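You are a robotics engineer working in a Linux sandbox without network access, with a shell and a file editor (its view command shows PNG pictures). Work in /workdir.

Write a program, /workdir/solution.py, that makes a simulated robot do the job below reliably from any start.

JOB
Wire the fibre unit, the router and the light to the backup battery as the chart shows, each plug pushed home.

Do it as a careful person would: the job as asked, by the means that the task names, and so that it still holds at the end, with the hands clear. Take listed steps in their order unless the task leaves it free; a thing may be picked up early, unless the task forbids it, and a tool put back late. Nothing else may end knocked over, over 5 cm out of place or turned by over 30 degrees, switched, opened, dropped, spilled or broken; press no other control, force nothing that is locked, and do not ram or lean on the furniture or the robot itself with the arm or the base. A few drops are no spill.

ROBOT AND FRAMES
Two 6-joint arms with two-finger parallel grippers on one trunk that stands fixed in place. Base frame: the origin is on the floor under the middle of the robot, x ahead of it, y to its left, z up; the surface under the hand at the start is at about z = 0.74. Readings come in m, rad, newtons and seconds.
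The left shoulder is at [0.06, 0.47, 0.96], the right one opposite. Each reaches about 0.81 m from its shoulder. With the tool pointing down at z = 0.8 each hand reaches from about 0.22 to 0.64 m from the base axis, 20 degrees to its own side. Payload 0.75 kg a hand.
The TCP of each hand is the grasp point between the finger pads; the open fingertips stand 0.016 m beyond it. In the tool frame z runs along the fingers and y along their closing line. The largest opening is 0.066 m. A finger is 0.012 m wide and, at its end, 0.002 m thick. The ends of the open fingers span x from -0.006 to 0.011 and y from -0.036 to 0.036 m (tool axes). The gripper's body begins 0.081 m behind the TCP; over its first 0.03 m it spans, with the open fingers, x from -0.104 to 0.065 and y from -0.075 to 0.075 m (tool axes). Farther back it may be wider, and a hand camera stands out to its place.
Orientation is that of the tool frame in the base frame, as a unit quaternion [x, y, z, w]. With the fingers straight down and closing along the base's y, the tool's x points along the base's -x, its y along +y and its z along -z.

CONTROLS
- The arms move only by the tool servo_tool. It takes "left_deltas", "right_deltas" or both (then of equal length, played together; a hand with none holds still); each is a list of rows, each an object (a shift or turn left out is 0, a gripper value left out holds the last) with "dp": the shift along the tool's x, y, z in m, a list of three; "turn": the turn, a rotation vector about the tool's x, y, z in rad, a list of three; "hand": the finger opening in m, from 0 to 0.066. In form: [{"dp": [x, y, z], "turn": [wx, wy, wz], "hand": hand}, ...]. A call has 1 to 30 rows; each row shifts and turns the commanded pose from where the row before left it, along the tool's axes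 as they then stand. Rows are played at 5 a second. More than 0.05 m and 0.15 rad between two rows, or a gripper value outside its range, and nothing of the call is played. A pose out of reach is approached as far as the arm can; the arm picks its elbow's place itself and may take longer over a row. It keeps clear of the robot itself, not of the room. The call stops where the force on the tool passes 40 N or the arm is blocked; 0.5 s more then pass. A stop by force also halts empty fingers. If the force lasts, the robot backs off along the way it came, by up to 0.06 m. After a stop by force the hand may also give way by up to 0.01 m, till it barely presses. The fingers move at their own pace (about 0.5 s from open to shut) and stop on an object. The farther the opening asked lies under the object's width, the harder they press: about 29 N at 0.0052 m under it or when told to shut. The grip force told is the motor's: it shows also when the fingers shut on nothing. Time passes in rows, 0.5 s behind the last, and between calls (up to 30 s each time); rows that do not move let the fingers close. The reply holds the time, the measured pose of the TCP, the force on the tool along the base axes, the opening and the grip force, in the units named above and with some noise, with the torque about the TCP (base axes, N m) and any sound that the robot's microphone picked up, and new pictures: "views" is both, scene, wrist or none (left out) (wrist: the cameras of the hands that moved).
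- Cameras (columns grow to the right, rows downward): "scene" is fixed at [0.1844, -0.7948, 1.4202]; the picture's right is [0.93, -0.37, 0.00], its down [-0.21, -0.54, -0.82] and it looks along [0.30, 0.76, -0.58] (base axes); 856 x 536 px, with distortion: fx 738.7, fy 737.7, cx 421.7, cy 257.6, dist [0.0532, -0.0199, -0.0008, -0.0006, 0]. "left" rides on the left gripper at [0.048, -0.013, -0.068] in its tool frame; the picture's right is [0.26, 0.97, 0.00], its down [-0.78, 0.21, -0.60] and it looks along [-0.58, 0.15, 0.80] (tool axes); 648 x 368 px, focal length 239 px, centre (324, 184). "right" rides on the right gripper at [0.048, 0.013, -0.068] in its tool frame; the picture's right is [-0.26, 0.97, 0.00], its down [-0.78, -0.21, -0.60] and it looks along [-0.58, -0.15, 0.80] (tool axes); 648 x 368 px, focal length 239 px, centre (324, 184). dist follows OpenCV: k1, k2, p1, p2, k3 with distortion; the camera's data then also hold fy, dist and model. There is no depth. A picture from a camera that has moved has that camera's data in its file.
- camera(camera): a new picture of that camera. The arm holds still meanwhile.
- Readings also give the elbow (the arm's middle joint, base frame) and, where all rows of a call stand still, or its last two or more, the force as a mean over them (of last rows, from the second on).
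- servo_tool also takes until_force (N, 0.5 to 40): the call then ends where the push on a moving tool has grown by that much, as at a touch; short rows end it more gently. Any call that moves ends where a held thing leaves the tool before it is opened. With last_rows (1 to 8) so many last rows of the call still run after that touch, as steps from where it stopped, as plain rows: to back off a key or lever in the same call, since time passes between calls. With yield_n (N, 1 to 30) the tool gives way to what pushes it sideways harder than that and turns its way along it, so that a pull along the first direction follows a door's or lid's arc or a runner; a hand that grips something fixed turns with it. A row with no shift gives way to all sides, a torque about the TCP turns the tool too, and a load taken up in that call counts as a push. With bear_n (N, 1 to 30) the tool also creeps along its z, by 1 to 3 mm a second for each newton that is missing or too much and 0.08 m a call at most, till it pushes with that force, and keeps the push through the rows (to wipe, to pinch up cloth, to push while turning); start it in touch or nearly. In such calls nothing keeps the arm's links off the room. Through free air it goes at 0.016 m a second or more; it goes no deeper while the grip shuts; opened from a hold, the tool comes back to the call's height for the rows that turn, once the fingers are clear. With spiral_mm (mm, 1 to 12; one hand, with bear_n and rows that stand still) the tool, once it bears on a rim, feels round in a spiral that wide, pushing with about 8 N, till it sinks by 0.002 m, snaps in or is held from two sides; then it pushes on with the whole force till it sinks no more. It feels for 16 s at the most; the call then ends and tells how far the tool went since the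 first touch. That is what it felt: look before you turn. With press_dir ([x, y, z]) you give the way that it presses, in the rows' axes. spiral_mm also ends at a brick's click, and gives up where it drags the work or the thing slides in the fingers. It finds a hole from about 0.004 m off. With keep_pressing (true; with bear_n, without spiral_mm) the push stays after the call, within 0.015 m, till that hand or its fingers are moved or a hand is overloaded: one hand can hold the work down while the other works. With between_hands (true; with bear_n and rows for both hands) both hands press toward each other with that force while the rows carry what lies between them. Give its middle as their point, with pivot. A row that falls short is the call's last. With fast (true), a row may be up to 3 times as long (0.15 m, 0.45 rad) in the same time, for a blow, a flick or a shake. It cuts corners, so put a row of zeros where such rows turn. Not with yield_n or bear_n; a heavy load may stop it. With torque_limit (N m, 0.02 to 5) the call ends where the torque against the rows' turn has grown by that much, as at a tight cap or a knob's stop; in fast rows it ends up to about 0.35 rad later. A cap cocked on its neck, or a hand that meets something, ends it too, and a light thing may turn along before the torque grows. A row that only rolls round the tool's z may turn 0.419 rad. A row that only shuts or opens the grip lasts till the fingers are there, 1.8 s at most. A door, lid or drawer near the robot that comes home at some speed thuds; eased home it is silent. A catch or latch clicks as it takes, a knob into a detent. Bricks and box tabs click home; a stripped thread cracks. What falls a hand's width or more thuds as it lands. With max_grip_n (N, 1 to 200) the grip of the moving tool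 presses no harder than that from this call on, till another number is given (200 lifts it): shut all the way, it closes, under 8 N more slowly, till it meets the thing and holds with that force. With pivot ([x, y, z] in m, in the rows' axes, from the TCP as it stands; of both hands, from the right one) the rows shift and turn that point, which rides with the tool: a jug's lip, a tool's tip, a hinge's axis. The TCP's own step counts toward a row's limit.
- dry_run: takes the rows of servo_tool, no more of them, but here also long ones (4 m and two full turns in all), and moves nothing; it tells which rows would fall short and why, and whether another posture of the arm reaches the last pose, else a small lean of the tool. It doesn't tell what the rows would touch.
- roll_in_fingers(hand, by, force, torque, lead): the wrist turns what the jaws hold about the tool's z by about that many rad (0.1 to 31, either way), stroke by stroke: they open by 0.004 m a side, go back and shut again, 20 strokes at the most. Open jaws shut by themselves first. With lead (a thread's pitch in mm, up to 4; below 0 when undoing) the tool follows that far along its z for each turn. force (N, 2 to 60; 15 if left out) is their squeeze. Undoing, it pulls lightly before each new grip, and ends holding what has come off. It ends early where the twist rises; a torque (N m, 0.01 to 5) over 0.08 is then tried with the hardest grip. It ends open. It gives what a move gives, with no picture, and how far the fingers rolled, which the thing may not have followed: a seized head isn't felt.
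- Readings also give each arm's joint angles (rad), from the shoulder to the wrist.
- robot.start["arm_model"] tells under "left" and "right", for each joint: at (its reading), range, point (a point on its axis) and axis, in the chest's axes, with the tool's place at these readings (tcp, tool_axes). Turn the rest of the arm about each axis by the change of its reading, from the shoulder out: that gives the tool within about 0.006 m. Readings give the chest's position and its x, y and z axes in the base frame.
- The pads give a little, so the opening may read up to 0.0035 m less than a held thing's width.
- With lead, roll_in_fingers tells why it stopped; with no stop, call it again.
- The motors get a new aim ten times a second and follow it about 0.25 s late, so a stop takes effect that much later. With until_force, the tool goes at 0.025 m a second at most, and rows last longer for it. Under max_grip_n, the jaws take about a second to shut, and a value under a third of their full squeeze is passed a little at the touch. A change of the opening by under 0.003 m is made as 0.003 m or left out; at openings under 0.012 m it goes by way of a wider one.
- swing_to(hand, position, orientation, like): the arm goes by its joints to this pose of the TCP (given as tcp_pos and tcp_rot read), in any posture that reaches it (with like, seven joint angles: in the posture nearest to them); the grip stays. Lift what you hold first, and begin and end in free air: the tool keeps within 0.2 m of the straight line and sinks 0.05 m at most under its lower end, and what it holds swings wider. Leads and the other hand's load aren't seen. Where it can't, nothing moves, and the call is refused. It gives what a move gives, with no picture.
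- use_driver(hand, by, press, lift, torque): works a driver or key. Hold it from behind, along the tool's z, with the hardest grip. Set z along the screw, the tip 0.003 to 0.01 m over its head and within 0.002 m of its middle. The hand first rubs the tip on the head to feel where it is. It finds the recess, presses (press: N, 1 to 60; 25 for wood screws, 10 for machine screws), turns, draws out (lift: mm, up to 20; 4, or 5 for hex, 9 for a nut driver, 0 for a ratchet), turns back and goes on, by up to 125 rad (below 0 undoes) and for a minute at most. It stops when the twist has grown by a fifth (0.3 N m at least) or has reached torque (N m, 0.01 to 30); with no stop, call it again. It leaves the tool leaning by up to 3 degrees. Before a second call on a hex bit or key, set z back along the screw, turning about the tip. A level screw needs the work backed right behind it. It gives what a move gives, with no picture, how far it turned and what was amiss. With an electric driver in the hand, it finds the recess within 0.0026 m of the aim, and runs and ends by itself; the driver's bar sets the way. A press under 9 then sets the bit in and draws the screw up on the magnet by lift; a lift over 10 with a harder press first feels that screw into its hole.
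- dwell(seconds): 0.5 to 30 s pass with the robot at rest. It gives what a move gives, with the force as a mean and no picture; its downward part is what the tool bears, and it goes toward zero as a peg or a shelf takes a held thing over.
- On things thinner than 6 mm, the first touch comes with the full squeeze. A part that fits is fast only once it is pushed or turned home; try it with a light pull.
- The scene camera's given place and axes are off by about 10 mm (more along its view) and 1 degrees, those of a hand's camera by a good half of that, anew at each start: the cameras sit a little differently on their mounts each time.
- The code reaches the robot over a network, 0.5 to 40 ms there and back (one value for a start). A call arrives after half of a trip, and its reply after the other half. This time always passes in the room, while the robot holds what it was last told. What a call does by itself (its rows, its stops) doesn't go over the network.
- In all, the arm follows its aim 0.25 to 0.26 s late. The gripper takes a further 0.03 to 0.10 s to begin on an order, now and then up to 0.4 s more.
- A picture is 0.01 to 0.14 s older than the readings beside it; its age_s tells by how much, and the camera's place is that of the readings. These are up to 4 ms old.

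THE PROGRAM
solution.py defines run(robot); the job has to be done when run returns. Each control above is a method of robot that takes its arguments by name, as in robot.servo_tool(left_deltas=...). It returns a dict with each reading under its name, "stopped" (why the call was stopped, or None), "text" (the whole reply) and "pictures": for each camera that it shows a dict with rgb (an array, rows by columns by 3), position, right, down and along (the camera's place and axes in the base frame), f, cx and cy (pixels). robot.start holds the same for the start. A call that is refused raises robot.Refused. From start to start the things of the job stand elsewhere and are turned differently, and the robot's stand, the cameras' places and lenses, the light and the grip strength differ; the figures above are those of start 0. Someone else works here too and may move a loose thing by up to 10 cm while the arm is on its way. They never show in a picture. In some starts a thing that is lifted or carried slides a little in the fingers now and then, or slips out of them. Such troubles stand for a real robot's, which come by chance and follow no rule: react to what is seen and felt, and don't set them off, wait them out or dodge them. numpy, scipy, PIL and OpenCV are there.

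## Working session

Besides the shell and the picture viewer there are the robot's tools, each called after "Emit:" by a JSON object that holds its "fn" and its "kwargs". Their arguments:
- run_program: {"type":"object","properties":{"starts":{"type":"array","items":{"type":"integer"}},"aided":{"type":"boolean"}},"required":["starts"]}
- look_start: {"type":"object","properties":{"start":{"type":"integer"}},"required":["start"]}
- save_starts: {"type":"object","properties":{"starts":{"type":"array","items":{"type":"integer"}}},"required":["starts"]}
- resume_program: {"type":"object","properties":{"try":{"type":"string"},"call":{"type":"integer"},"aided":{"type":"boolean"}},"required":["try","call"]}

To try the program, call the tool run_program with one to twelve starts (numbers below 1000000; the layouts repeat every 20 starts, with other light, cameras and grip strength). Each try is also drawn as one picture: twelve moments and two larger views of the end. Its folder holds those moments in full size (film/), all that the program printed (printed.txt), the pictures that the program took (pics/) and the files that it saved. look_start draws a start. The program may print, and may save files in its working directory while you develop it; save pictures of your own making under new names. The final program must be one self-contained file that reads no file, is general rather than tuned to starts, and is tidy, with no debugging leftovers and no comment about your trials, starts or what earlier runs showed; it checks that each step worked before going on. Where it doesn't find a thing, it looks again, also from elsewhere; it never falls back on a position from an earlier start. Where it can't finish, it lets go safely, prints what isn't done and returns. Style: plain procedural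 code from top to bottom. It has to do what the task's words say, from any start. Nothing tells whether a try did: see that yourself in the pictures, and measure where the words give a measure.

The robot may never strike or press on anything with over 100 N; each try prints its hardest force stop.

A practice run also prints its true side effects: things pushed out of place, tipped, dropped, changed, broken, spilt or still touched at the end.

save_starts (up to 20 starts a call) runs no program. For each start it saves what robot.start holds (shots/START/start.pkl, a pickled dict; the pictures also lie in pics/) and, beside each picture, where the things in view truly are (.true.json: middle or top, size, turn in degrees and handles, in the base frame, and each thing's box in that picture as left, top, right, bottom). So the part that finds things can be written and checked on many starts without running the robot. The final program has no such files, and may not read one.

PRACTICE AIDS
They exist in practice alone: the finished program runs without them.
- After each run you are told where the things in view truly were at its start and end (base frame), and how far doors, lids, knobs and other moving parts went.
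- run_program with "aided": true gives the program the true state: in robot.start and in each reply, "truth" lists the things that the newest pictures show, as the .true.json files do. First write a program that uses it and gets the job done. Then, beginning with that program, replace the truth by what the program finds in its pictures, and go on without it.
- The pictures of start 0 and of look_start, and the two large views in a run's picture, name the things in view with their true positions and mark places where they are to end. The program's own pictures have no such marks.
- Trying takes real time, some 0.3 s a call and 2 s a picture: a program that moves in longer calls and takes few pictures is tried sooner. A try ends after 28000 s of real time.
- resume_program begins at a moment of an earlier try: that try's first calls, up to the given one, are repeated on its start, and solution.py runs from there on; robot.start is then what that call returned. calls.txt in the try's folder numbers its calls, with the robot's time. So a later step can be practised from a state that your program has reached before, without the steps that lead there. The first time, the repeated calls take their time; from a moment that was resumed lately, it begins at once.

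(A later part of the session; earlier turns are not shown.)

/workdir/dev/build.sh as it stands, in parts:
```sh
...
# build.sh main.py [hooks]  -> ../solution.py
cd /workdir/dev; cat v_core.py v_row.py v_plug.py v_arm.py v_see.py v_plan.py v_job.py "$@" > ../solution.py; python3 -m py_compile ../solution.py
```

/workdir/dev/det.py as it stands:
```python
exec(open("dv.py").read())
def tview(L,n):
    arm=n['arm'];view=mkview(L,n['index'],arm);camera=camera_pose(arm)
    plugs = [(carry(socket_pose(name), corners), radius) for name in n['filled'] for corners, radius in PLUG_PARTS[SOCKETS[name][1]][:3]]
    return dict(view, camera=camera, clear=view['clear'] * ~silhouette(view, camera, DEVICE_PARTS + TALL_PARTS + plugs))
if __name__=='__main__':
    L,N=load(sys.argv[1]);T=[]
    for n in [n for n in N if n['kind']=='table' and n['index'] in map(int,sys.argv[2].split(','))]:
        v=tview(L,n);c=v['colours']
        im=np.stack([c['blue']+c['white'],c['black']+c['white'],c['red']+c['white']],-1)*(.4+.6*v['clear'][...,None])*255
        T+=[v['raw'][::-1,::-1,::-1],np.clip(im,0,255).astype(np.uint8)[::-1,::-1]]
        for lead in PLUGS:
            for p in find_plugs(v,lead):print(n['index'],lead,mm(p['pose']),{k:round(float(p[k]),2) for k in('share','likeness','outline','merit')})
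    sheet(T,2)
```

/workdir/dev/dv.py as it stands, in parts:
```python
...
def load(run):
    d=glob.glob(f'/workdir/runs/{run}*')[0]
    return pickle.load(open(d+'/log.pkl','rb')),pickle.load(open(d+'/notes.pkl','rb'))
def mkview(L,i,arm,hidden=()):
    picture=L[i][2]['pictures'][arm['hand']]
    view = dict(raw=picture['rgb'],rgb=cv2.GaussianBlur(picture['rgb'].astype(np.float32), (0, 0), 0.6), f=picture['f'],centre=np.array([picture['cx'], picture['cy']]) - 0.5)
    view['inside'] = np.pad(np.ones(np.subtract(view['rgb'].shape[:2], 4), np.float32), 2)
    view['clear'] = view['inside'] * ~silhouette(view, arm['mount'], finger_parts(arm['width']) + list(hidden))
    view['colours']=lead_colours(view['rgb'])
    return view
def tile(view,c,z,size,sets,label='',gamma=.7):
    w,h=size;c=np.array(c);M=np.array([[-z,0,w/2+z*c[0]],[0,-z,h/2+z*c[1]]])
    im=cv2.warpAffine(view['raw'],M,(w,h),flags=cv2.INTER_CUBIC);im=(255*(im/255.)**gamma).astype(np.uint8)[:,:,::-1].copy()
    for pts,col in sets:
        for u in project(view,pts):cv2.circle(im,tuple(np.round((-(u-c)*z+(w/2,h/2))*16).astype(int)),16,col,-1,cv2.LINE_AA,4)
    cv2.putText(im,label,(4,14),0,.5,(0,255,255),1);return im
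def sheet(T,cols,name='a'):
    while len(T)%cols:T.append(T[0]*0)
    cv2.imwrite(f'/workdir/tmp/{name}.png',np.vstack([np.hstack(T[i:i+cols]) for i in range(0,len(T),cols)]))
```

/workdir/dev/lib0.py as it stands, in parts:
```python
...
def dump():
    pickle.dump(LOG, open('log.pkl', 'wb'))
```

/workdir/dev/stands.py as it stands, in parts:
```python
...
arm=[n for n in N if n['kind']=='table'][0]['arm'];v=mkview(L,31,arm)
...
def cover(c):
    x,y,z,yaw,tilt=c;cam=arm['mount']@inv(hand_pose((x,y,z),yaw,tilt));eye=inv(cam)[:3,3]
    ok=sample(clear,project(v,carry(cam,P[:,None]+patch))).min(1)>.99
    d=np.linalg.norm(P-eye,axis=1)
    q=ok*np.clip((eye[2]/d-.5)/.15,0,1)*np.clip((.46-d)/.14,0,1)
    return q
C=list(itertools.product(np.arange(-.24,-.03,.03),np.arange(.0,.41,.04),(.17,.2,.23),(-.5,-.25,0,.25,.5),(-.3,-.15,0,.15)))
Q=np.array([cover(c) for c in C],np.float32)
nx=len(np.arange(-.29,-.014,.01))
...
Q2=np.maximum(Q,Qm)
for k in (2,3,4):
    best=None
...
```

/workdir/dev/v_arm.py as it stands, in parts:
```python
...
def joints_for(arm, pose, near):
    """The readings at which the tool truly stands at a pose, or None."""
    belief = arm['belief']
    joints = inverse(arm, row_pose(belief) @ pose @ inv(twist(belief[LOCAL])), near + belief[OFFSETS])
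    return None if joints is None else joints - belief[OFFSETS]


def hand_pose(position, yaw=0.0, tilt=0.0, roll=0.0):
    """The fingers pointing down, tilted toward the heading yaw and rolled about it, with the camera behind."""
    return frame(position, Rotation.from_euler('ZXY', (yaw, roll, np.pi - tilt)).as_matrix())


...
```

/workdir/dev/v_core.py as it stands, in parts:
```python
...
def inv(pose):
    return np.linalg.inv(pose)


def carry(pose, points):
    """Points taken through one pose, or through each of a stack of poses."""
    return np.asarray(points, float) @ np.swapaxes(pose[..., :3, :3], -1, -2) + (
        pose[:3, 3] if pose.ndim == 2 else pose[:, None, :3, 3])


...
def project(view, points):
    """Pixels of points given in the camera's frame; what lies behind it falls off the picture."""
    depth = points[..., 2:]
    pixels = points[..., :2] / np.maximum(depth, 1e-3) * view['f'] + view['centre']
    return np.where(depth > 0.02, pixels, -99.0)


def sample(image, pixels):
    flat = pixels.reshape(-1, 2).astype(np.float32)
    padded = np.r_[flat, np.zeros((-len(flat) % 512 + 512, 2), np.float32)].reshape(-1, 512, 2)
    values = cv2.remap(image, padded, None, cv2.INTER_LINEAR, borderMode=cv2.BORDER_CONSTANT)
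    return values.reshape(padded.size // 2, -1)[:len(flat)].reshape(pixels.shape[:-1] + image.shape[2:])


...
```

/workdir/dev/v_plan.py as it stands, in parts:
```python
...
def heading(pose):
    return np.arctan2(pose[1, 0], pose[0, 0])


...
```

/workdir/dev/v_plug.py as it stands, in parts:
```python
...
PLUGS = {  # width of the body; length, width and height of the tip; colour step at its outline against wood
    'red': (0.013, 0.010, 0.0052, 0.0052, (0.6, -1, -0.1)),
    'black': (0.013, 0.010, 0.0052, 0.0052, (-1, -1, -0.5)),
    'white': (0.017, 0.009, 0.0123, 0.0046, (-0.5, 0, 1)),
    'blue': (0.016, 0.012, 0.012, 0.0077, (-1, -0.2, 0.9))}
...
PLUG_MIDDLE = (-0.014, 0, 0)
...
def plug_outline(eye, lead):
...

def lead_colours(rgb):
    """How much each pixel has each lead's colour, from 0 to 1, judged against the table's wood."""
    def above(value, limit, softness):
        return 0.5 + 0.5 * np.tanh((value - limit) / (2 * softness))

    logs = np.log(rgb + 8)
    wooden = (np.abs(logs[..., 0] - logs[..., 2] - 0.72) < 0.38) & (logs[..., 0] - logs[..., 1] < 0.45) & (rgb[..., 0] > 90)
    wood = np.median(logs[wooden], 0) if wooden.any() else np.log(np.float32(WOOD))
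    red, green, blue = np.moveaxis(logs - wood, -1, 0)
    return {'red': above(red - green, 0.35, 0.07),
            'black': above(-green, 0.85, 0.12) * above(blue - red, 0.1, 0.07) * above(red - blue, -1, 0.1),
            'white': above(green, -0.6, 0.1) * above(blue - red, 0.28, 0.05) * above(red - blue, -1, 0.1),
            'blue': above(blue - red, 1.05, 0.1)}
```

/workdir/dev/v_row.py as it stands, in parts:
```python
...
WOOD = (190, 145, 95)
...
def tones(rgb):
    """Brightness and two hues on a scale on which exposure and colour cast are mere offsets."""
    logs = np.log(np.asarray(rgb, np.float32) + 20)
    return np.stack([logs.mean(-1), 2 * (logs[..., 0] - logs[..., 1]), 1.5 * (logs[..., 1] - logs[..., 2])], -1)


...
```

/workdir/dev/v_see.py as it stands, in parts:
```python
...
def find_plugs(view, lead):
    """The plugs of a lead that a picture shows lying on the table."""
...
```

Emit:
{"fn": "run_program", "kwargs": {"starts": [20,21,22,23,24,25,26,27,28,29], "aided": true}}

```text
start 20: the program ran to its end; ended at 65 s after 41 calls; force stops 0; side effects: none; picture: runs/010_start20/film.png
truly, at the start (base frame, m): blue lead middle [0.396, 0.12, 0.743]; blue plug middle [0.381, 0.257, 0.746], turned 6.0 degrees; blue plug middle [0.411, -0.016, 0.746], turned -174.0 degrees; black lead middle [0.436, -0.028, 0.743]; black plug middle [0.468, 0.114, 0.746], turned -12.0 degrees; black plug middle [0.405, -0.171, 0.746], turned 168.0 degrees; red lead middle [0.337, 0.008, 0.742]; red plug middle [0.289, 0.26, 0.746], turned 11.0 degrees; red plug middle [0.384, -0.243, 0.746], turned -169.0 degrees; white lead middle [0.44, -0.108, 0.744]; white plug middle [0.439, 0.037, 0.747], turned 6.0 degrees; white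 plug middle [0.427, -0.253, 0.746], turned 173.0 degrees
truly, at the end (base frame, m): blue lead middle [0.396, 0.12, 0.743]; blue plug middle [0.381, 0.257, 0.746], turned 6.0 degrees; blue plug middle [0.411, -0.016, 0.746], turned -174.0 degrees; black lead middle [0.436, -0.028, 0.743]; black plug middle [0.468, 0.114, 0.746], turned -12.0 degrees; red lead middle [0.337, 0.008, 0.742]; red plug middle [0.289, 0.26, 0.746], turned 11.0 degrees; red plug middle [0.384, -0.243, 0.746], turned -169.0 degrees; white lead middle [0.44, -0.108, 0.744]; white plug middle [0.427, -0.253, 0.746], turned 173.0 degrees

start 21: the program ran to its end; ended at 22 s after 14 calls; force stops 0; side effects: none; picture: runs/010_start21/film.png
truly, at the start (base frame, m): blue lead middle [0.471, 0.06, 0.743]; blue plug middle [0.468, 0.197, 0.746], turned 2.0 degrees; blue plug middle [0.466, -0.078, 0.746], turned 176.0 degrees; black lead middle [0.44, -0.104, 0.743]; black plug middle [0.453, 0.041, 0.746], turned -4.0 degrees; black plug middle [0.424, -0.249, 0.746], turned 174.0 degrees; red lead middle [0.389, 0.066, 0.742]; red plug middle [0.429, 0.319, 0.746], turned -9.0 degrees; red plug middle [0.348, -0.186, 0.746], turned 171.0 degrees; white lead middle [0.465, -0.295, 0.743]; white plug middle [0.494, -0.152, 0.746], turned -11.0 degrees; white plug middle [0.437, -0.437, 0.746], turned 169.0 degrees
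truly, at the end (base frame, m): blue lead middle [0.471, 0.06, 0.743]; blue plug middle [0.468, 0.197, 0.746], turned 2.0 degrees; blue plug middle [0.466, -0.078, 0.746], turned 176.0 degrees; black lead middle [0.44, -0.104, 0.743]; black plug middle [0.453, 0.041, 0.746], turned -4.0 degrees; black plug middle [0.424, -0.249, 0.746], turned 174.0 degrees; red lead middle [0.389, 0.066, 0.742]; red plug middle [0.429, 0.319, 0.746], turned -9.0 degrees; red plug middle [0.348, -0.186, 0.746], turned 171.0 degrees; white lead middle [0.465, -0.295, 0.743]; white plug middle [0.494, -0.152, 0.746], turned -11.0 degrees; white plug middle [0.437, -0.437, 0.746], turned 169.0 degrees; wiring chart middle [0.816, -0.083, 0.873], turned -104.0 degrees
^^^^^^^^^^^^^^^^^^^^^^^^^^^^^
  File "solution.py", line 870, in travel
    move(arm, *way, pose, step=0.03, grip=grip)
    ~~~~^^^^^^^^^^^^^^^^^^^^^^^^^^^^^^^^^^^^^^^
  File "solution.py", line 475, in move
    reply = drive(arm, through([tool_pose(arm), *poses], step), grip)
  File "solution.py", line 452, in drive
    raise Trouble('a pose is out of reach')
RuntimeError: a pose is out of reach

start 22: the program ran to its end; ended at 64 s after 41 calls; force stops 0; side effects: none; picture: runs/010_start22/film.png
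truly, at the start (base frame, m): blue lead middle [0.456, 0.088, 0.743]; blue plug middle [0.468, 0.225, 0.746], turned -6.0 degrees; blue plug middle [0.453, -0.049, 0.75], turned -177.0 degrees; black lead middle [0.445, -0.085, 0.743]; black plug middle [0.473, 0.058, 0.746], turned -11.0 degrees; black plug middle [0.418, -0.228, 0.746], turned 169.0 degrees; red lead middle [0.408, 0.109, 0.743]; red plug middle [0.376, 0.362, 0.746], turned 8.0 degrees; red plug middle [0.44, -0.145, 0.747], turned -172.0 degrees; white lead middle [0.398, -0.313, 0.743]; white plug middle [0.335, -0.181, 0.746], turned 25.0 degrees; white plug middle [0.46, -0.444, 0.746], turned -155.0 degrees
truly, at the end (base frame, m): blue lead middle [0.456, 0.088, 0.743]; blue plug middle [0.468, 0.225, 0.746], turned -6.0 degrees; blue plug middle [0.453, -0.049, 0.75], turned -177.0 degrees; black lead middle [0.445, -0.085, 0.743]; black plug middle [0.473, 0.058, 0.746], turned -11.0 degrees; black plug middle [0.418, -0.228, 0.746], turned 169.0 degrees; red lead middle [0.408, 0.109, 0.743]; red plug middle [0.376, 0.362, 0.746], turned 8.0 degrees; white lead middle [0.398, -0.313, 0.743]; white plug middle [0.335, -0.181, 0.746], turned 25.0 degrees; white plug middle [0.46, -0.444, 0.746], turned -155.0 degrees

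start 23: the program ran to its end; ended at 61 s after 39 calls; force stops 0; side effects: none; picture: runs/010_start23/film.png
truly, at the start (base frame, m): blue lead middle [0.312, 0.119, 0.744]; blue plug middle [0.351, 0.25, 0.746], turned -17.0 degrees; blue plug middle [0.265, -0.011, 0.747], turned 156.0 degrees; black lead middle [0.449, 0.135, 0.743]; black plug middle [0.465, 0.28, 0.746], turned -6.0 degrees; black plug middle [0.433, -0.01, 0.746], turned 174.0 degrees; red lead middle [0.287, 0.081, 0.742]; red plug middle [0.268, 0.336, 0.746], turned 4.0 degrees; red plug middle [0.305, -0.174, 0.746], turned -177.0 degrees; white lead middle [0.35, -0.173, 0.743]; white plug middle [0.324, -0.03, 0.746], turned 10.0 degrees; white plug middle [0.375, -0.316, 0.746], turned -170.0 degrees
truly, at the end (base frame, m): blue lead middle [0.312, 0.119, 0.744]; blue plug middle [0.351, 0.25, 0.746], turned -17.0 degrees; blue plug middle [0.265, -0.011, 0.747], turned 156.0 degrees; black lead middle [0.449, 0.135, 0.743]; black plug middle [0.465, 0.28, 0.746], turned -6.0 degrees; red lead middle [0.287, 0.081, 0.742]; red plug middle [0.268, 0.336, 0.746], turned 4.0 degrees; red plug middle [0.305, -0.174, 0.746], turned -177.0 degrees; white lead middle [0.35, -0.173, 0.743]; white plug middle [0.324, -0.03, 0.746], turned 10.0 degrees; white plug middle [0.375, -0.316, 0.746], turned -170.0 degrees

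start 24: the program ran to its end; ended at 60 s after 39 calls; force stops 0; side effects: none; picture: runs/010_start24/film.png
truly, at the start (base frame, m): blue lead middle [0.446, 0.051, 0.743]; blue plug middle [0.424, 0.187, 0.746], turned 9.0 degrees; blue plug middle [0.469, -0.085, 0.746], turned -171.0 degrees; black lead middle [0.365, -0.123, 0.743]; black plug middle [0.346, 0.021, 0.746], turned 8.0 degrees; black plug middle [0.385, -0.267, 0.746], turned -172.0 degrees; red lead middle [0.294, -0.106, 0.742]; red plug middle [0.311, 0.15, 0.746], turned -4.0 degrees; red plug middle [0.278, -0.361, 0.746], turned 176.0 degrees; white lead middle [0.426, -0.256, 0.743]; white plug middle [0.407, -0.112, 0.746], turned 8.0 degrees; white plug middle [0.446, -0.401, 0.746], turned -172.0 degrees; wiring chart middle [0.753, -0.227, 0.873], turned -86.0 degrees
truly, at the end (base frame, m): blue lead middle [0.446, 0.051, 0.743]; blue plug middle [0.424, 0.187, 0.746], turned 9.0 degrees; blue plug middle [0.469, -0.085, 0.746], turned -171.0 degrees; black lead middle [0.365, -0.123, 0.743]; black plug middle [0.385, -0.267, 0.746], turned -172.0 degrees; red lead middle [0.294, -0.106, 0.742]; red plug middle [0.311, 0.15, 0.746], turned -4.0 degrees; red plug middle [0.278, -0.361, 0.746], turned 176.0 degrees; white lead middle [0.426, -0.256, 0.743]; white plug middle [0.407, -0.112, 0.746], turned 8.0 degrees; white plug middle [0.446, -0.401, 0.746], turned -172.0 degrees

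start 25: the program ran to its end; ended at 52 s after 33 calls; force stops 0; side effects: none; picture: runs/010_start25/film.png
truly, at the start (base frame, m): blue lead middle [0.494, 0.114, 0.743]; blue plug middle [0.507, 0.251, 0.746], turned -6.0 degrees; blue plug middle [0.48, -0.023, 0.746], turned 174.0 degrees; black lead middle [0.446, 0.026, 0.743]; black plug middle [0.449, 0.172, 0.746], turned -1.0 degrees; black plug middle [0.444, -0.12, 0.75], turned 178.0 degrees; red lead middle [0.415, -0.002, 0.742]; red plug middle [0.352, 0.245, 0.746], turned 14.0 degrees; red plug middle [0.479, -0.25, 0.746], turned -166.0 degrees; white lead middle [0.394, -0.072, 0.743]; white plug middle [0.383, 0.073, 0.746], turned 4.0 degrees; white plug middle [0.405, -0.217, 0.746], turned -176.0 degrees
truly, at the end (base frame, m): blue lead middle [0.494, 0.114, 0.743]; blue plug middle [0.507, 0.251, 0.746], turned -6.0 degrees; blue plug middle [0.48, -0.023, 0.746], turned 174.0 degrees; black lead middle [0.446, 0.026, 0.743]; black plug middle [0.449, 0.172, 0.746], turned -1.0 degrees; black plug middle [0.444, -0.12, 0.75], turned 178.0 degrees; red lead middle [0.415, -0.002, 0.742]; red plug middle [0.352, 0.245, 0.746], turned 14.0 degrees; red plug middle [0.479, -0.25, 0.746], turned -166.0 degrees; white lead middle [0.394, -0.072, 0.743]; white plug middle [0.383, 0.073, 0.746], turned 4.0 degrees; white plug middle [0.405, -0.217, 0.746], turned -176.0 degrees; wiring chart middle [0.803, -0.107, 0.873], turned -103.0 degrees
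^^^^^^^^^^^^^^^^^^^^^^^^^^^^^
  File "solution.py", line 870, in travel
    move(arm, *way, pose, step=0.03, grip=grip)
    ~~~~^^^^^^^^^^^^^^^^^^^^^^^^^^^^^^^^^^^^^^^
  File "solution.py", line 475, in move
    reply = drive(arm, through([tool_pose(arm), *poses], step), grip)
  File "solution.py", line 452, in drive
    raise Trouble('a pose is out of reach')
RuntimeError: a pose is out of reach

start 26: the program ran to its end; ended at 52 s after 33 calls; force stops 0; side effects: none; picture: runs/010_start26/film.png
truly, at the start (base frame, m): blue lead middle [0.516, 0.107, 0.743]; blue plug middle [0.511, 0.244, 0.746], turned 2.0 degrees; blue plug middle [0.52, -0.031, 0.746], turned -178.0 degrees; black lead middle [0.433, -0.044, 0.743]; black plug middle [0.406, 0.099, 0.746], turned 10.0 degrees; black plug middle [0.459, -0.188, 0.746], turned -169.0 degrees; red lead middle [0.411, 0.182, 0.742]; red plug middle [0.445, 0.435, 0.746], turned -8.0 degrees; red plug middle [0.377, -0.072, 0.746], turned 173.0 degrees; white lead middle [0.407, -0.1, 0.745]; white plug middle [0.337, 0.026, 0.747], turned 37.0 degrees; white plug middle [0.449, -0.238, 0.746], turned -169.0 degrees
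truly, at the end (base frame, m): blue lead middle [0.516, 0.107, 0.743]; blue plug middle [0.511, 0.244, 0.746], turned 2.0 degrees; blue plug middle [0.52, -0.031, 0.746], turned -178.0 degrees; black lead middle [0.433, -0.044, 0.743]; black plug middle [0.459, -0.188, 0.746], turned -169.0 degrees; red lead middle [0.411, 0.182, 0.742]; red plug middle [0.445, 0.435, 0.746], turned -8.0 degrees; red plug middle [0.377, -0.072, 0.746], turned 173.0 degrees; white lead middle [0.407, -0.1, 0.745]; white plug middle [0.337, 0.026, 0.747], turned 37.0 degrees; white plug middle [0.449, -0.238, 0.746], turned -169.0 degrees; wiring chart middle [0.793, -0.221, 0.873], turned -89.0 degrees
^^^^^^^^^^^^^^^^^^^^^^^^^^^^^
  File "solution.py", line 870, in travel
    move(arm, *way, pose, step=0.03, grip=grip)
    ~~~~^^^^^^^^^^^^^^^^^^^^^^^^^^^^^^^^^^^^^^^
  File "solution.py", line 475, in move
    reply = drive(arm, through([tool_pose(arm), *poses], step), grip)
  File "solution.py", line 452, in drive
    raise Trouble('a pose is out of reach')
RuntimeError: a pose is out of reach

start 27: the program ran to its end; ended at 62 s after 39 calls; force stops 0; side effects: none; picture: runs/010_start27/film.png
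truly, at the start (base frame, m): blue lead middle [0.387, 0.197, 0.743]; blue plug middle [0.362, 0.333, 0.746], turned 10.0 degrees; blue plug middle [0.417, 0.064, 0.746], turned -167.0 degrees; black lead middle [0.401, 0.011, 0.743]; black plug middle [0.405, 0.156, 0.747], turned -8.0 degrees; black plug middle [0.406, -0.135, 0.746], turned -179.0 degrees; red lead middle [0.342, -0.073, 0.743]; red plug middle [0.34, 0.183, 0.746], turned -6.0 degrees; red plug middle [0.364, -0.327, 0.746], turned -177.0 degrees; white lead middle [0.348, -0.073, 0.744]; white plug middle [0.366, 0.071, 0.746], turned -9.0 degrees; white plug middle [0.354, -0.216, 0.75], turned -170.0 degrees
truly, at the end (base frame, m): blue lead middle [0.387, 0.197, 0.743]; blue plug middle [0.362, 0.333, 0.746], turned 10.0 degrees; blue plug middle [0.417, 0.064, 0.746], turned -167.0 degrees; black lead middle [0.401, 0.011, 0.743]; black plug middle [0.406, -0.135, 0.746], turned -179.0 degrees; red lead middle [0.342, -0.073, 0.743]; red plug middle [0.364, -0.327, 0.746], turned -177.0 degrees; white lead middle [0.348, -0.073, 0.744]; white plug middle [0.366, 0.071, 0.746], turned -9.0 degrees; white plug middle [0.354, -0.216, 0.75], turned -170.0 degrees

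start 28: the program ran to its end; ended at 60 s after 39 calls; force stops 0; side effects: none; picture: runs/010_start28/film.png
truly, at the start (base frame, m): blue lead middle [0.446, 0.12, 0.743]; blue plug middle [0.438, 0.257, 0.746], turned 4.0 degrees; blue plug middle [0.455, -0.017, 0.746], turned -176.0 degrees; black lead middle [0.403, -0.023, 0.743]; black plug middle [0.387, 0.122, 0.746], turned 6.0 degrees; black plug middle [0.419, -0.168, 0.746], turned -174.0 degrees; red lead middle [0.333, -0.024, 0.743]; red plug middle [0.29, 0.229, 0.746], turned 10.0 degrees; red plug middle [0.38, -0.275, 0.747], turned -165.0 degrees; white lead middle [0.384, -0.209, 0.743]; white plug middle [0.427, -0.07, 0.747], turned -21.0 degrees; white plug middle [0.354, -0.351, 0.746], turned 171.0 degrees; wiring chart middle [0.749, -0.182, 0.873], turned -92.0 degrees
truly, at the end (base frame, m): blue lead middle [0.446, 0.12, 0.743]; blue plug middle [0.438, 0.257, 0.746], turned 4.0 degrees; blue plug middle [0.455, -0.017, 0.746], turned -176.0 degrees; black lead middle [0.403, -0.023, 0.743]; black plug middle [0.387, 0.122, 0.746], turned 6.0 degrees; black plug middle [0.419, -0.168, 0.746], turned -174.0 degrees; red lead middle [0.333, -0.024, 0.743]; red plug middle [0.29, 0.229, 0.746], turned 10.0 degrees; red plug middle [0.38, -0.275, 0.747], turned -165.0 degrees; white lead middle [0.384, -0.209, 0.743]; white plug middle [0.354, -0.351, 0.746], turned 171.0 degrees

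start 29: the program ran to its end; ended at 61 s after 39 calls; force stops 0; side effects: none; picture: runs/010_start29/film.png
truly, at the start (base frame, m): blue lead middle [0.474, 0.076, 0.743]; blue plug middle [0.474, 0.214, 0.746], turned 0.0 degrees; blue plug middle [0.474, -0.061, 0.746], turned 180.0 degrees; black lead middle [0.358, -0.121, 0.743]; black plug middle [0.346, 0.024, 0.746], turned 5.0 degrees; black plug middle [0.37, -0.267, 0.746], turned -176.0 degrees; red lead middle [0.317, 0.002, 0.742]; red plug middle [0.351, 0.256, 0.746], turned -8.0 degrees; red plug middle [0.283, -0.252, 0.746], turned 172.0 degrees; white lead middle [0.339, -0.232, 0.743]; white plug middle [0.331, -0.087, 0.746], turned 4.0 degrees; white plug middle [0.339, -0.378, 0.746], turned 176.0 degrees
truly, at the end (base frame, m): blue lead middle [0.474, 0.076, 0.743]; blue plug middle [0.474, 0.214, 0.746], turned 0.0 degrees; blue plug middle [0.474, -0.061, 0.746], turned 180.0 degrees; black lead middle [0.358, -0.121, 0.743]; black plug middle [0.346, 0.024, 0.746], turned 5.0 degrees; black plug middle [0.37, -0.267, 0.746], turned -176.0 degrees; red lead middle [0.317, 0.002, 0.742]; red plug middle [0.351, 0.256, 0.746], turned -8.0 degrees; red plug middle [0.283, -0.252, 0.746], turned 172.0 degrees; white lead middle [0.339, -0.232, 0.743]; white plug middle [0.331, -0.087, 0.746], turned 4.0 degrees; white plug middle [0.339, -0.378, 0.746], turned 176.0 degrees
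```

```bash
cd /workdir; for d in runs/010_*; do echo $d $(cat $d/out.txt | cut -c1-150 | tr '\n' ';' | sed 's/  */ /g'); done
```

```text
runs/010_start20 6 mount left True;14 bearings [ 0.5112 -0.0234 0.7357 -0.0192] [-0.7 0.6 -0.2 -0.7 -1.3 -2.2];25 mount right True;35 bearings [ 0.5159 -0.0372 0.7415 0.0011] [-0.7 0.1 -0.5 1.4 -2.2 4.7];41 real 61 cpu 5;
runs/010_start21 6 mount left True;14 bearings [ 0.5614 -0.0486 0.7433 0.0309] [ 0. -0.3 -0.2 2.1 -1.1 4.2];14 Traceback (most recent call last):; File "solution.py", line 1130, in run; _run(wrap(robot)); ~~~~^^^^^^^^^^^^^; File "solution.py", line 1099, in run; travel(arm, hand_pose((x, y NOTES.md __pycache__ dev pics runs shots solution.py start0 tmp arm['side'], z), yaw NOTES.md __pycache__ dev pics runs shots solution.py start0 tmp arm['side'], tilt)); ~~~~~~^^^^^^^^^^^^^^^^^^^^^^^^^^^^^^^^^^^^^^^^^^^^^^^^^^^^^^^^^^^^^^^^^^; File "solution.py", line 870, in travel; move(arm, *way, pose, step=0.03, grip=grip); ~~~~^^^^^^^^^^^^^^^^^^^^^^^^^^^^^^^^^^^^^^^; File "solution.py", line 475, in move; reply = drive(arm, through([tool_pose(arm), *poses], step), grip); File "solution.py", line 452, in drive; raise Trouble('a pose is out of reach');RuntimeError: a pose is out of reach;;14 real 21 cpu 2;
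runs/010_start22 6 mount left True;14 bearings [ 0.5026 -0.0368 0.7413 -0.0054] [ 0.1 0.2 -0.5 -0.8 1.2 1.5];25 mount right True;35 bearings [ 0.5044 -0.0275 0.741 0.0072] [-0.8 0.2 -0.5 4.4 -0.2 3.1];41 real 61 cpu 4;
runs/010_start23 6 mount left True;14 bearings [ 0.5082 0.0178 0.7404 -0.0037] [ 0.4 0.4 -0.4 -3.6 0.2 1.2];25 mount right True;33 bearings [ 0.5073 0.0092 0.7406 -0.0065] [ 0.5 0.4 -0.4 -2.1 0.2 -0.5];39 real 57 cpu 3;
runs/010_start24 6 mount left True;14 bearings [ 0.5004 -0.0405 0.74 -0.0107] [ 0.1 0.2 -0.1 -0.2 0.8 1.3];25 mount right True;33 bearings [ 0.5099 -0.0345 0.7413 0.0002] [-0.6 0.1 -0.3 2.4 -1.3 -1. ];39 real 57 cpu 4;
runs/010_start25 6 mount left True;14 bearings [0.5581 0.0157 0.7405 0.0072] [-0.3 -0.1 0.1 -0.2 -0.3 -2.6];25 mount right True;33 bearings [0.5566 0.0168 0.741 0.0054] [-0.1 0.2 -0.3 0.8 -0.8 2. ];33 Traceback (most recent call last):; File "solution.py", line 1130, in run; _run(wrap(robot)); ~~~~^^^^^^^^^^^^^; File "solution.py", line 1099, in run; travel(arm, hand_pose((x, y NOTES.md __pycache__ dev pics runs shots solution.py start0 tmp arm['side'], z), yaw NOTES.md __pycache__ dev pics runs shots solution.py start0 tmp arm['side'], tilt)); ~~~~~~^^^^^^^^^^^^^^^^^^^^^^^^^^^^^^^^^^^^^^^^^^^^^^^^^^^^^^^^^^^^^^^^^^; File "solution.py", line 870, in travel; move(arm, *way, pose, step=0.03, grip=grip); ~~~~^^^^^^^^^^^^^^^^^^^^^^^^^^^^^^^^^^^^^^^; File "solution.py", line 475, in move; reply = drive(arm, through([tool_pose(arm), *poses], step), grip); File "solution.py", line 452, in drive; raise Trouble('a pose is out of reach');RuntimeError: a pose is out of reach;;33 real 47 cpu 3;
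runs/010_start26 6 mount left True;14 bearings [ 0.5607 0.0187 0.7397 -0.0101] [-0.2 0.1 -0. -1.8 -1.1 0.3];25 mount right True;33 bearings [ 0.5534 0.0107 0.7417 -0.0024] [ 0.7 0.3 -0.4 -2.6 1.1 0.2];33 Traceback (most recent call last):; File "solution.py", line 1130, in run; _run(wrap(robot)); ~~~~^^^^^^^^^^^^^; File "solution.py", line 1099, in run; travel(arm, hand_pose((x, y NOTES.md __pycache__ dev pics runs shots solution.py start0 tmp arm['side'], z), yaw NOTES.md __pycache__ dev pics runs shots solution.py start0 tmp arm['side'], tilt)); ~~~~~~^^^^^^^^^^^^^^^^^^^^^^^^^^^^^^^^^^^^^^^^^^^^^^^^^^^^^^^^^^^^^^^^^^; File "solution.py", line 870, in travel; move(arm, *way, pose, step=0.03, grip=grip); ~~~~^^^^^^^^^^^^^^^^^^^^^^^^^^^^^^^^^^^^^^^; File "solution.py", line 475, in move; reply = drive(arm, through([tool_pose(arm), *poses], step), grip); File "solution.py", line 452, in drive; raise Trouble('a pose is out of reach');RuntimeError: a pose is out of reach;;33 real 50 cpu 3;
runs/010_start27 6 mount left True;14 bearings [ 0.5115 0.0102 0.7407 -0.0025] [-0.5 0. -0.4 1.8 -1.6 -2.2];25 mount right True;33 bearings [ 0.5144 0.0111 0.7408 -0.0072] [ 0.2 -0. -0.2 -0.5 -2. 1.6];39 real 58 cpu 3;
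runs/010_start28 6 mount left True;14 bearings [0.507 0.0126 0.7401 0.002 ] [-0.4 0.3 -0.4 0.5 0.3 -2.4];25 mount right True;33 bearings [ 0.5099 0.0116 0.7423 -0.0062] [ 0.3 0. -0.3 -0.9 -0.6 0.4];39 real 57 cpu 3;
runs/010_start29 6 mount left True;14 bearings [0.5109 0.0157 0.7419 0.0036] [ 0.4 -0.1 -0.2 -1.5 -1. 2.5];25 mount right True;33 bearings [ 0.5163 0.0117 0.742 -0.0038] [ 0.1 -0. -0.3 -0.4 -2.7 2.3];39 real 57 cpu 3;
```

```bash
cd /workdir/dev
python3 - <<'E'
s=open('stands.py').read()
s=s.replace("Q=np.array([cover(c)","""def reach(c):
    for b in ((.56,-.04),(.5,.015)):
        arm['belief']=np.r_[b,.74,np.zeros(13)]
        j=joints_for(arm,hand_pose(c[:3],*c[3:]),arm['at'])
        if j is None or j[2]<.6 or min(np.min(j - arm['limits'][:, 0]), np.min(arm['limits'][:, 1] - j))<.1:return False
    return True
C=[c for c in C if abs(c[3])<.3 and reach(c)];print(len(C))
Q=np.array([cover(c)""").replace("for k in (2,3,4)","for k in (3,4)")
open('stands.py','w').write(s)
E
time python3 stands.py
```

```text
2104
3 0.987 blind 0.005 [[-0.06, 0.32, 0.23, -0.25, -0.3], [-0.21, 0.2, 0.17, -0.25, -0.3], [-0.18, 0.04, 0.17, 0.0, 0.0]]
4 0.999 blind 0.0 [[-0.21, 0.2, 0.17, -0.25, -0.3], [-0.18, 0.28, 0.17, 0.0, 0.15], [-0.06, 0.28, 0.17, 0.0, 0.0], [-0.21, 0.0, 0.17, 0.0, 0.15]]
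real	0m14.264s
user	0m12.521s
sys	0m1.126s
```

```bash
cd /workdir/dev; cat > ds.py <<'E'
exec(open("det.py").read().split("if __name__")[0])
import json
def truth_plugs(s):
    P=[]
    for t in json.load(open(f'/workdir/dev/layouts.json'))[str(s%20)]: P.append(t)
    return P
def face(s):
    return json.load(open('/workdir/dev/faces.json'))[str(s%20)]
E
python3 - <<'E'
import json,glob
L={}
for s in range(20):
    P=[]
    for f in glob.glob(f'/workdir/shots/{s}/pics/*.true.json'):
        d=json.load(open(f));d=d if isinstance(d,list) else d.get('things',d)
        if s==0 and not P:print(d[1])
        for t in d:
            if 'plug' in t['name'] and not any(p['name']==t['name'] and p.get('middle')==t.get('middle') for p in P):P.append(t)
    L[s]=P
print([len(v) for v in L.values()]);json.dump(L,open('/workdir/dev/layouts.json','w'))
E
cat > col.py <<'E'
exec(open("det.py").read().split("if __name__")[0])
S={k:[] for k in list(PLUGS)+['wood']}
for s in range(20,30):
    L,N=load(f'010_start{s}')
    for n in [n for n in N if n['kind']=='table']:
        v=tview(L,n);logs=np.log(v['rgb']+8)
        for lead in PLUGS:
            for p in find_plugs(v,lead):
                if p['merit']<(.55 if lead=='black' else .72):continue
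                c=v['camera']@p['pose']
                top=sample(logs,project(v,carry(c,[(x,0,.0065) for x in(-.008,-.014,-.02)]))).mean(0)
                ring=[(-.014+.04*np.cos(a),.04*np.sin(a),-.0065) for a in np.arange(24)/3.82]
                w=np.median(sample(logs,project(v,carry(c,ring))),0)
                S[lead].append(np.r_[top.mean()-w.mean(),top[0]-top[1],top[1]-top[2],(top-w)[0]-(top-w)[1],(top-w)[1]-(top-w)[2]]);S['wood'].append(np.r_[w.mean(),w[0]-w[1],w[1]-w[2],0,0])
for k,a in S.items():
    print(k,len(a));print(np.percentile(a,[0,10,50,90,100],axis=0).T.round(2))
E
python3 col.py
```

```text
{'name': 'blue plug', 'centre': [0.381, 0.257, 0.746], 'size': [0.016, 0.013, 0.051], 'yaw': 6.0, 'tilt': 90, 'foot_top_z': [0.74, 0.753], 'box': [292, 218, 308, 235]}
[4, 4, 4, 4, 4, 4, 4, 4, 4, 4, 4, 4, 4, 4, 4, 4, 4, 4, 4, 4]
red 78
[[-0.55 -0.53 -0.4  -0.26 -0.13]
 [ 0.68  0.72  0.87  1.02  1.06]
 [-0.06 -0.03  0.02  0.08  0.11]
 [ 0.5   0.53  0.71  0.83  0.85]
 [-0.26 -0.25 -0.23 -0.2  -0.19]]
black 34
[[-0.91 -0.87 -0.65  0.05  3.79]
 [-0.06 -0.02  0.01  0.09  0.14]
 [-0.16 -0.13 -0.06  0.07  0.09]
 [-0.19 -0.18 -0.16 -0.04  0.05]
 [-0.38 -0.34 -0.28 -0.07  0.09]]
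white 58
[[ 0.22  0.26  0.31  0.43  0.49]
 [-0.06 -0.06  0.    0.02  0.04]
 [-0.05 -0.04 -0.01  0.01  0.02]
 [-0.28 -0.21 -0.17 -0.14 -0.13]
 [-0.29 -0.26 -0.23 -0.19 -0.17]]
blue 42
[[-0.4  -0.38 -0.27 -0.1   1.66]
 [-0.62 -0.6  -0.44 -0.31 -0.28]
 [-0.63 -0.6  -0.53 -0.44 -0.44]
 [-0.75 -0.73 -0.62 -0.49 -0.46]
 [-0.86 -0.85 -0.78 -0.66 -0.56]]
wood 212
[[ 0.    4.94  5.13  5.26  5.33]
 [ 0.    0.12  0.17  0.22  0.48]
 [-0.02  0.16  0.24  0.28  0.32]
 [ 0.    0.    0.    0.    0.  ]
 [ 0.    0.    0.    0.    0.  ]]
```

```bash
cd /workdir/dev; python3 - <<'E'
s=open('v_plug.py').read()
i=s.index('def lead_colours')
s=s[:i]+'''SHADES = {  # brightness and two hues (see tones) against the wood round about, and how much they vary
    'wood': ((-0.1, 0.02, 0.01), (0.17, 0.11, 0.08)),
    'red': ((-0.4, 1.1, -0.26), (0.35, 0.38, 0.2)),
    'black': ((-0.8, -0.2, -0.3), (0.25, 0.16, 0.17)),
    'white': ((0.2, -0.3, -0.31), (0.2, 0.12, 0.09)),
    'blue': ((-0.3, -1.0, -0.95), (0.35, 0.3, 0.25))}


def lead_colours(rgb):
    """How much each pixel has each lead's colour, from 0 to 1."""
    image = tones(rgb)
    small = image[::4, ::4]
    wooden = (np.abs(small[..., 1:] - (0.4, 0.37)) < (0.3, 0.2)).all(2) & (small[..., 0] > 4.4)
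    wood = np.median(small[wooden], 0) if wooden.any() else tones(WOOD)
    weight = np.float32(wooden & (np.abs(small - wood) < (0.6, 0.2, 0.14)).all(2))[..., None]
    near = cv2.GaussianBlur(np.dstack([(small - wood) * weight, weight]), (0, 0), 6)
    image = image - wood - cv2.resize(near[..., :3] / (near[..., 3:] + 0.01), image.shape[1::-1])
    misfit = np.array([np.square((image - np.float32(mean)) / np.float32(spread)).sum(2) for mean, spread in SHADES.values()])
    odds = np.exp(-0.35 * (misfit - misfit.min(0)))
    colours = dict(zip(SHADES, odds / odds.sum(0)))
    fringe = cv2.dilate(colours['blue'], np.ones((5, 5))) * colours['white']  # blue blurred into wood looks grey
    return dict(red=colours['red'], black=colours['black'], white=colours['white'] - fringe, blue=colours['blue'])
'''
open('v_plug.py','w').write(s)
E
cat > cols.py <<'E'
exec(open("det.py").read().split("if __name__")[0])
T=[]
for a in sys.argv[1:]:
    run,idx=a.split(':');L,N=load(run)
    for i in idx.split(','):
        n=[n for n in N if n['kind']=='look' and n['index']==int(i)][0]
        v=mkview(L,int(i),n['arm']);c=v['colours']
        im=np.stack([c['blue']+c['white'],c['black']+c['white'],c['red']+c['white']],-1)*(.4+.6*v['clear'][...,None])*255
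        T+=[v['raw'][::-1,::-1,::-1][130:],np.clip(im,0,255).astype(np.uint8)[::-1,::-1][130:]]
sheet(T,2)
E
python3 cols.py 009:31,297,146,158,277 010_start27:37 010_start22:37
```

```text
(no output)
```

View /workdir/tmp/a.png

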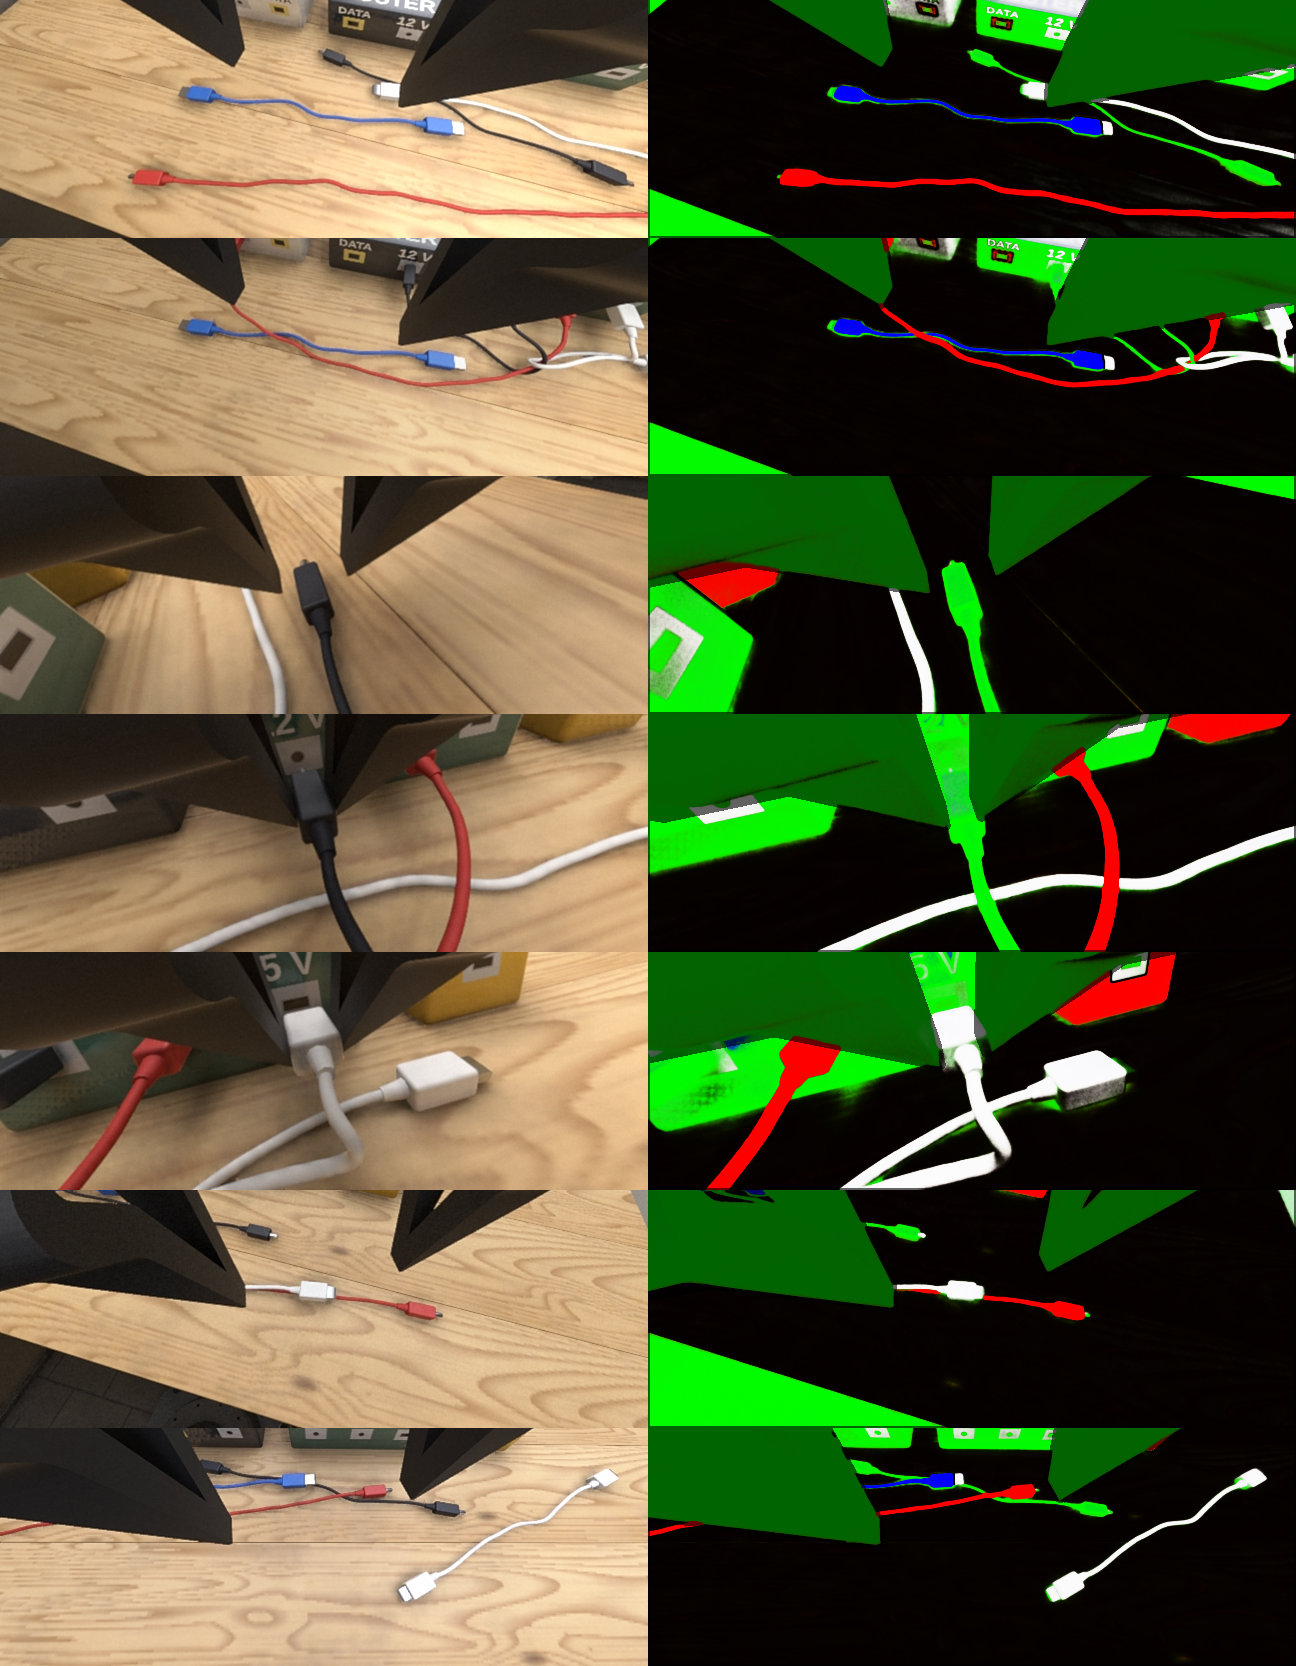

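```bash
cd /workdir/dev; python3 - <<'E'
s=open('v_plug.py').read()
i=s.index("    fringe = cv2.dilate")
s=s[:i]+'''    apart = 1 - cv2.dilate(colours['blue'], np.ones((5, 5)))  # blue blurred into wood looks grey
    return dict(red=colours['red'], black=colours['black'] * apart, white=colours['white'] * apart, blue=colours['blue'])
'''
open('v_plug.py','w').write(s)
E
cat > ev.py <<'E'
exec(open("det.py").read().split("if __name__")[0])
import time
def row_true(N):
    b=np.mean([n['arm']['belief'][:2] for n in N if n['kind']=='table'],0)
    return np.array([.5046 if b[0]<.53 else .5546,-.038 if b[1]<-.013 else .012])
def truths(L,i,static):
    T={}
    for j in (range(len(L)) if static else [i]):
        for t in L[j][2].get('truth',[]) or []:
            if 'plug' in t['name']:T[(t['name'],tuple(np.round(t['centre'][:2],2)))]=t
    return list(T.values())
if __name__=='__main__':
  R={k:([],[]) for k in PLUGS};t0=time.time();nv=0;BAD=[]
  for run in sys.argv[1:]:
    L,N=load(run);tb=[n for n in N if n['kind']=='table']
    if not tb:continue
    o=row_true(N)
    for n in tb:
        v=tview(L,n);T=truths(L,n['index'],run.startswith('010'));nv+=1
        for lead in PLUGS:
            for p in find_plugs(v,lead):
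                c=carry(p['pose'],(-.0145,0,0))[:2]+o
                ok=any(t['name'].startswith(lead) and np.linalg.norm(t['centre'][:2]-c)<.012 and np.cos(np.radians(t['yaw']+90)-heading(p['pose']))>.95 for t in T)
                R[lead][not ok].append([p[k] for k in('share','likeness','outline','merit')])
                if not ok:
                    BAD.append((p['merit'],tile(v,project(v,carry(v['camera']@p['pose'],PLUG_MIDDLE)),2.5,(240,160),[(carry(v['camera']@p['pose'],plug_outline(inv(v['camera']@p['pose'])[:3,3],lead)[:,:3]),(0,255,0))],f"{run[-2:]} {n['index']} {lead} {p['merit']:.2f}",1)))
  for k,(g,b) in R.items():
    print(k,len(g),'true pct 2/15/50',np.percentile(g,[2,15,50],axis=0).round(2).tolist());print('   false',len(b),np.round(sorted(b,key=lambda r:-r[-1])[:4],2).tolist())
  print('s/view',(time.time()-t0)/nv)
  if BAD:sheet([b[1] for b in sorted(BAD,key=lambda b:-b[0])[:24]],6)
E
python3 ev.py 010_start2{0,2,3,4,5,6,7,8,9}
```

```text
red 83 true pct 2/15/50 [[0.66, 0.57, 0.87, 0.66], [0.79, 0.72, 0.96, 0.8], [0.93, 0.79, 0.98, 0.89]]
   false 24 [[0.81, 0.72, 0.85, 0.73], [0.68, 0.6, 0.81, 0.68], [0.48, 0.65, 0.88, 0.62], [0.66, 0.47, 0.71, 0.61]]
black 53 true pct 2/15/50 [[0.68, 0.51, 0.76, 0.66], [0.86, 0.65, 0.82, 0.72], [0.95, 0.68, 0.88, 0.83]]
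   false 50 [[1.0, 0.64, 0.73, 0.7], [0.76, 0.56, 0.7, 0.67], [0.88, 0.57, 0.71, 0.66], [0.51, 0.71, 0.87, 0.66]]
white 65 true pct 2/15/50 [[0.59, 0.55, 0.91, 0.73], [0.74, 0.62, 0.96, 0.78], [0.88, 0.72, 0.98, 0.86]]
   false 4 [[1.0, 0.67, 0.77, 0.8], [1.0, 0.54, 0.66, 0.67], [0.91, 0.05, 0.69, 0.55], [0.53, 0.4, 0.82, 0.54]]
blue 78 true pct 2/15/50 [[0.67, 0.49, 0.71, 0.57], [0.81, 0.71, 0.92, 0.78], [0.96, 0.79, 0.99, 0.91]]
   false 6 [[0.63, 0.43, 0.95, 0.63], [0.5, 0.57, 0.92, 0.61], [0.64, 0.55, 0.71, 0.6], [0.6, 0.57, 0.7, 0.57]]
s/view 0.9824113001426061
```

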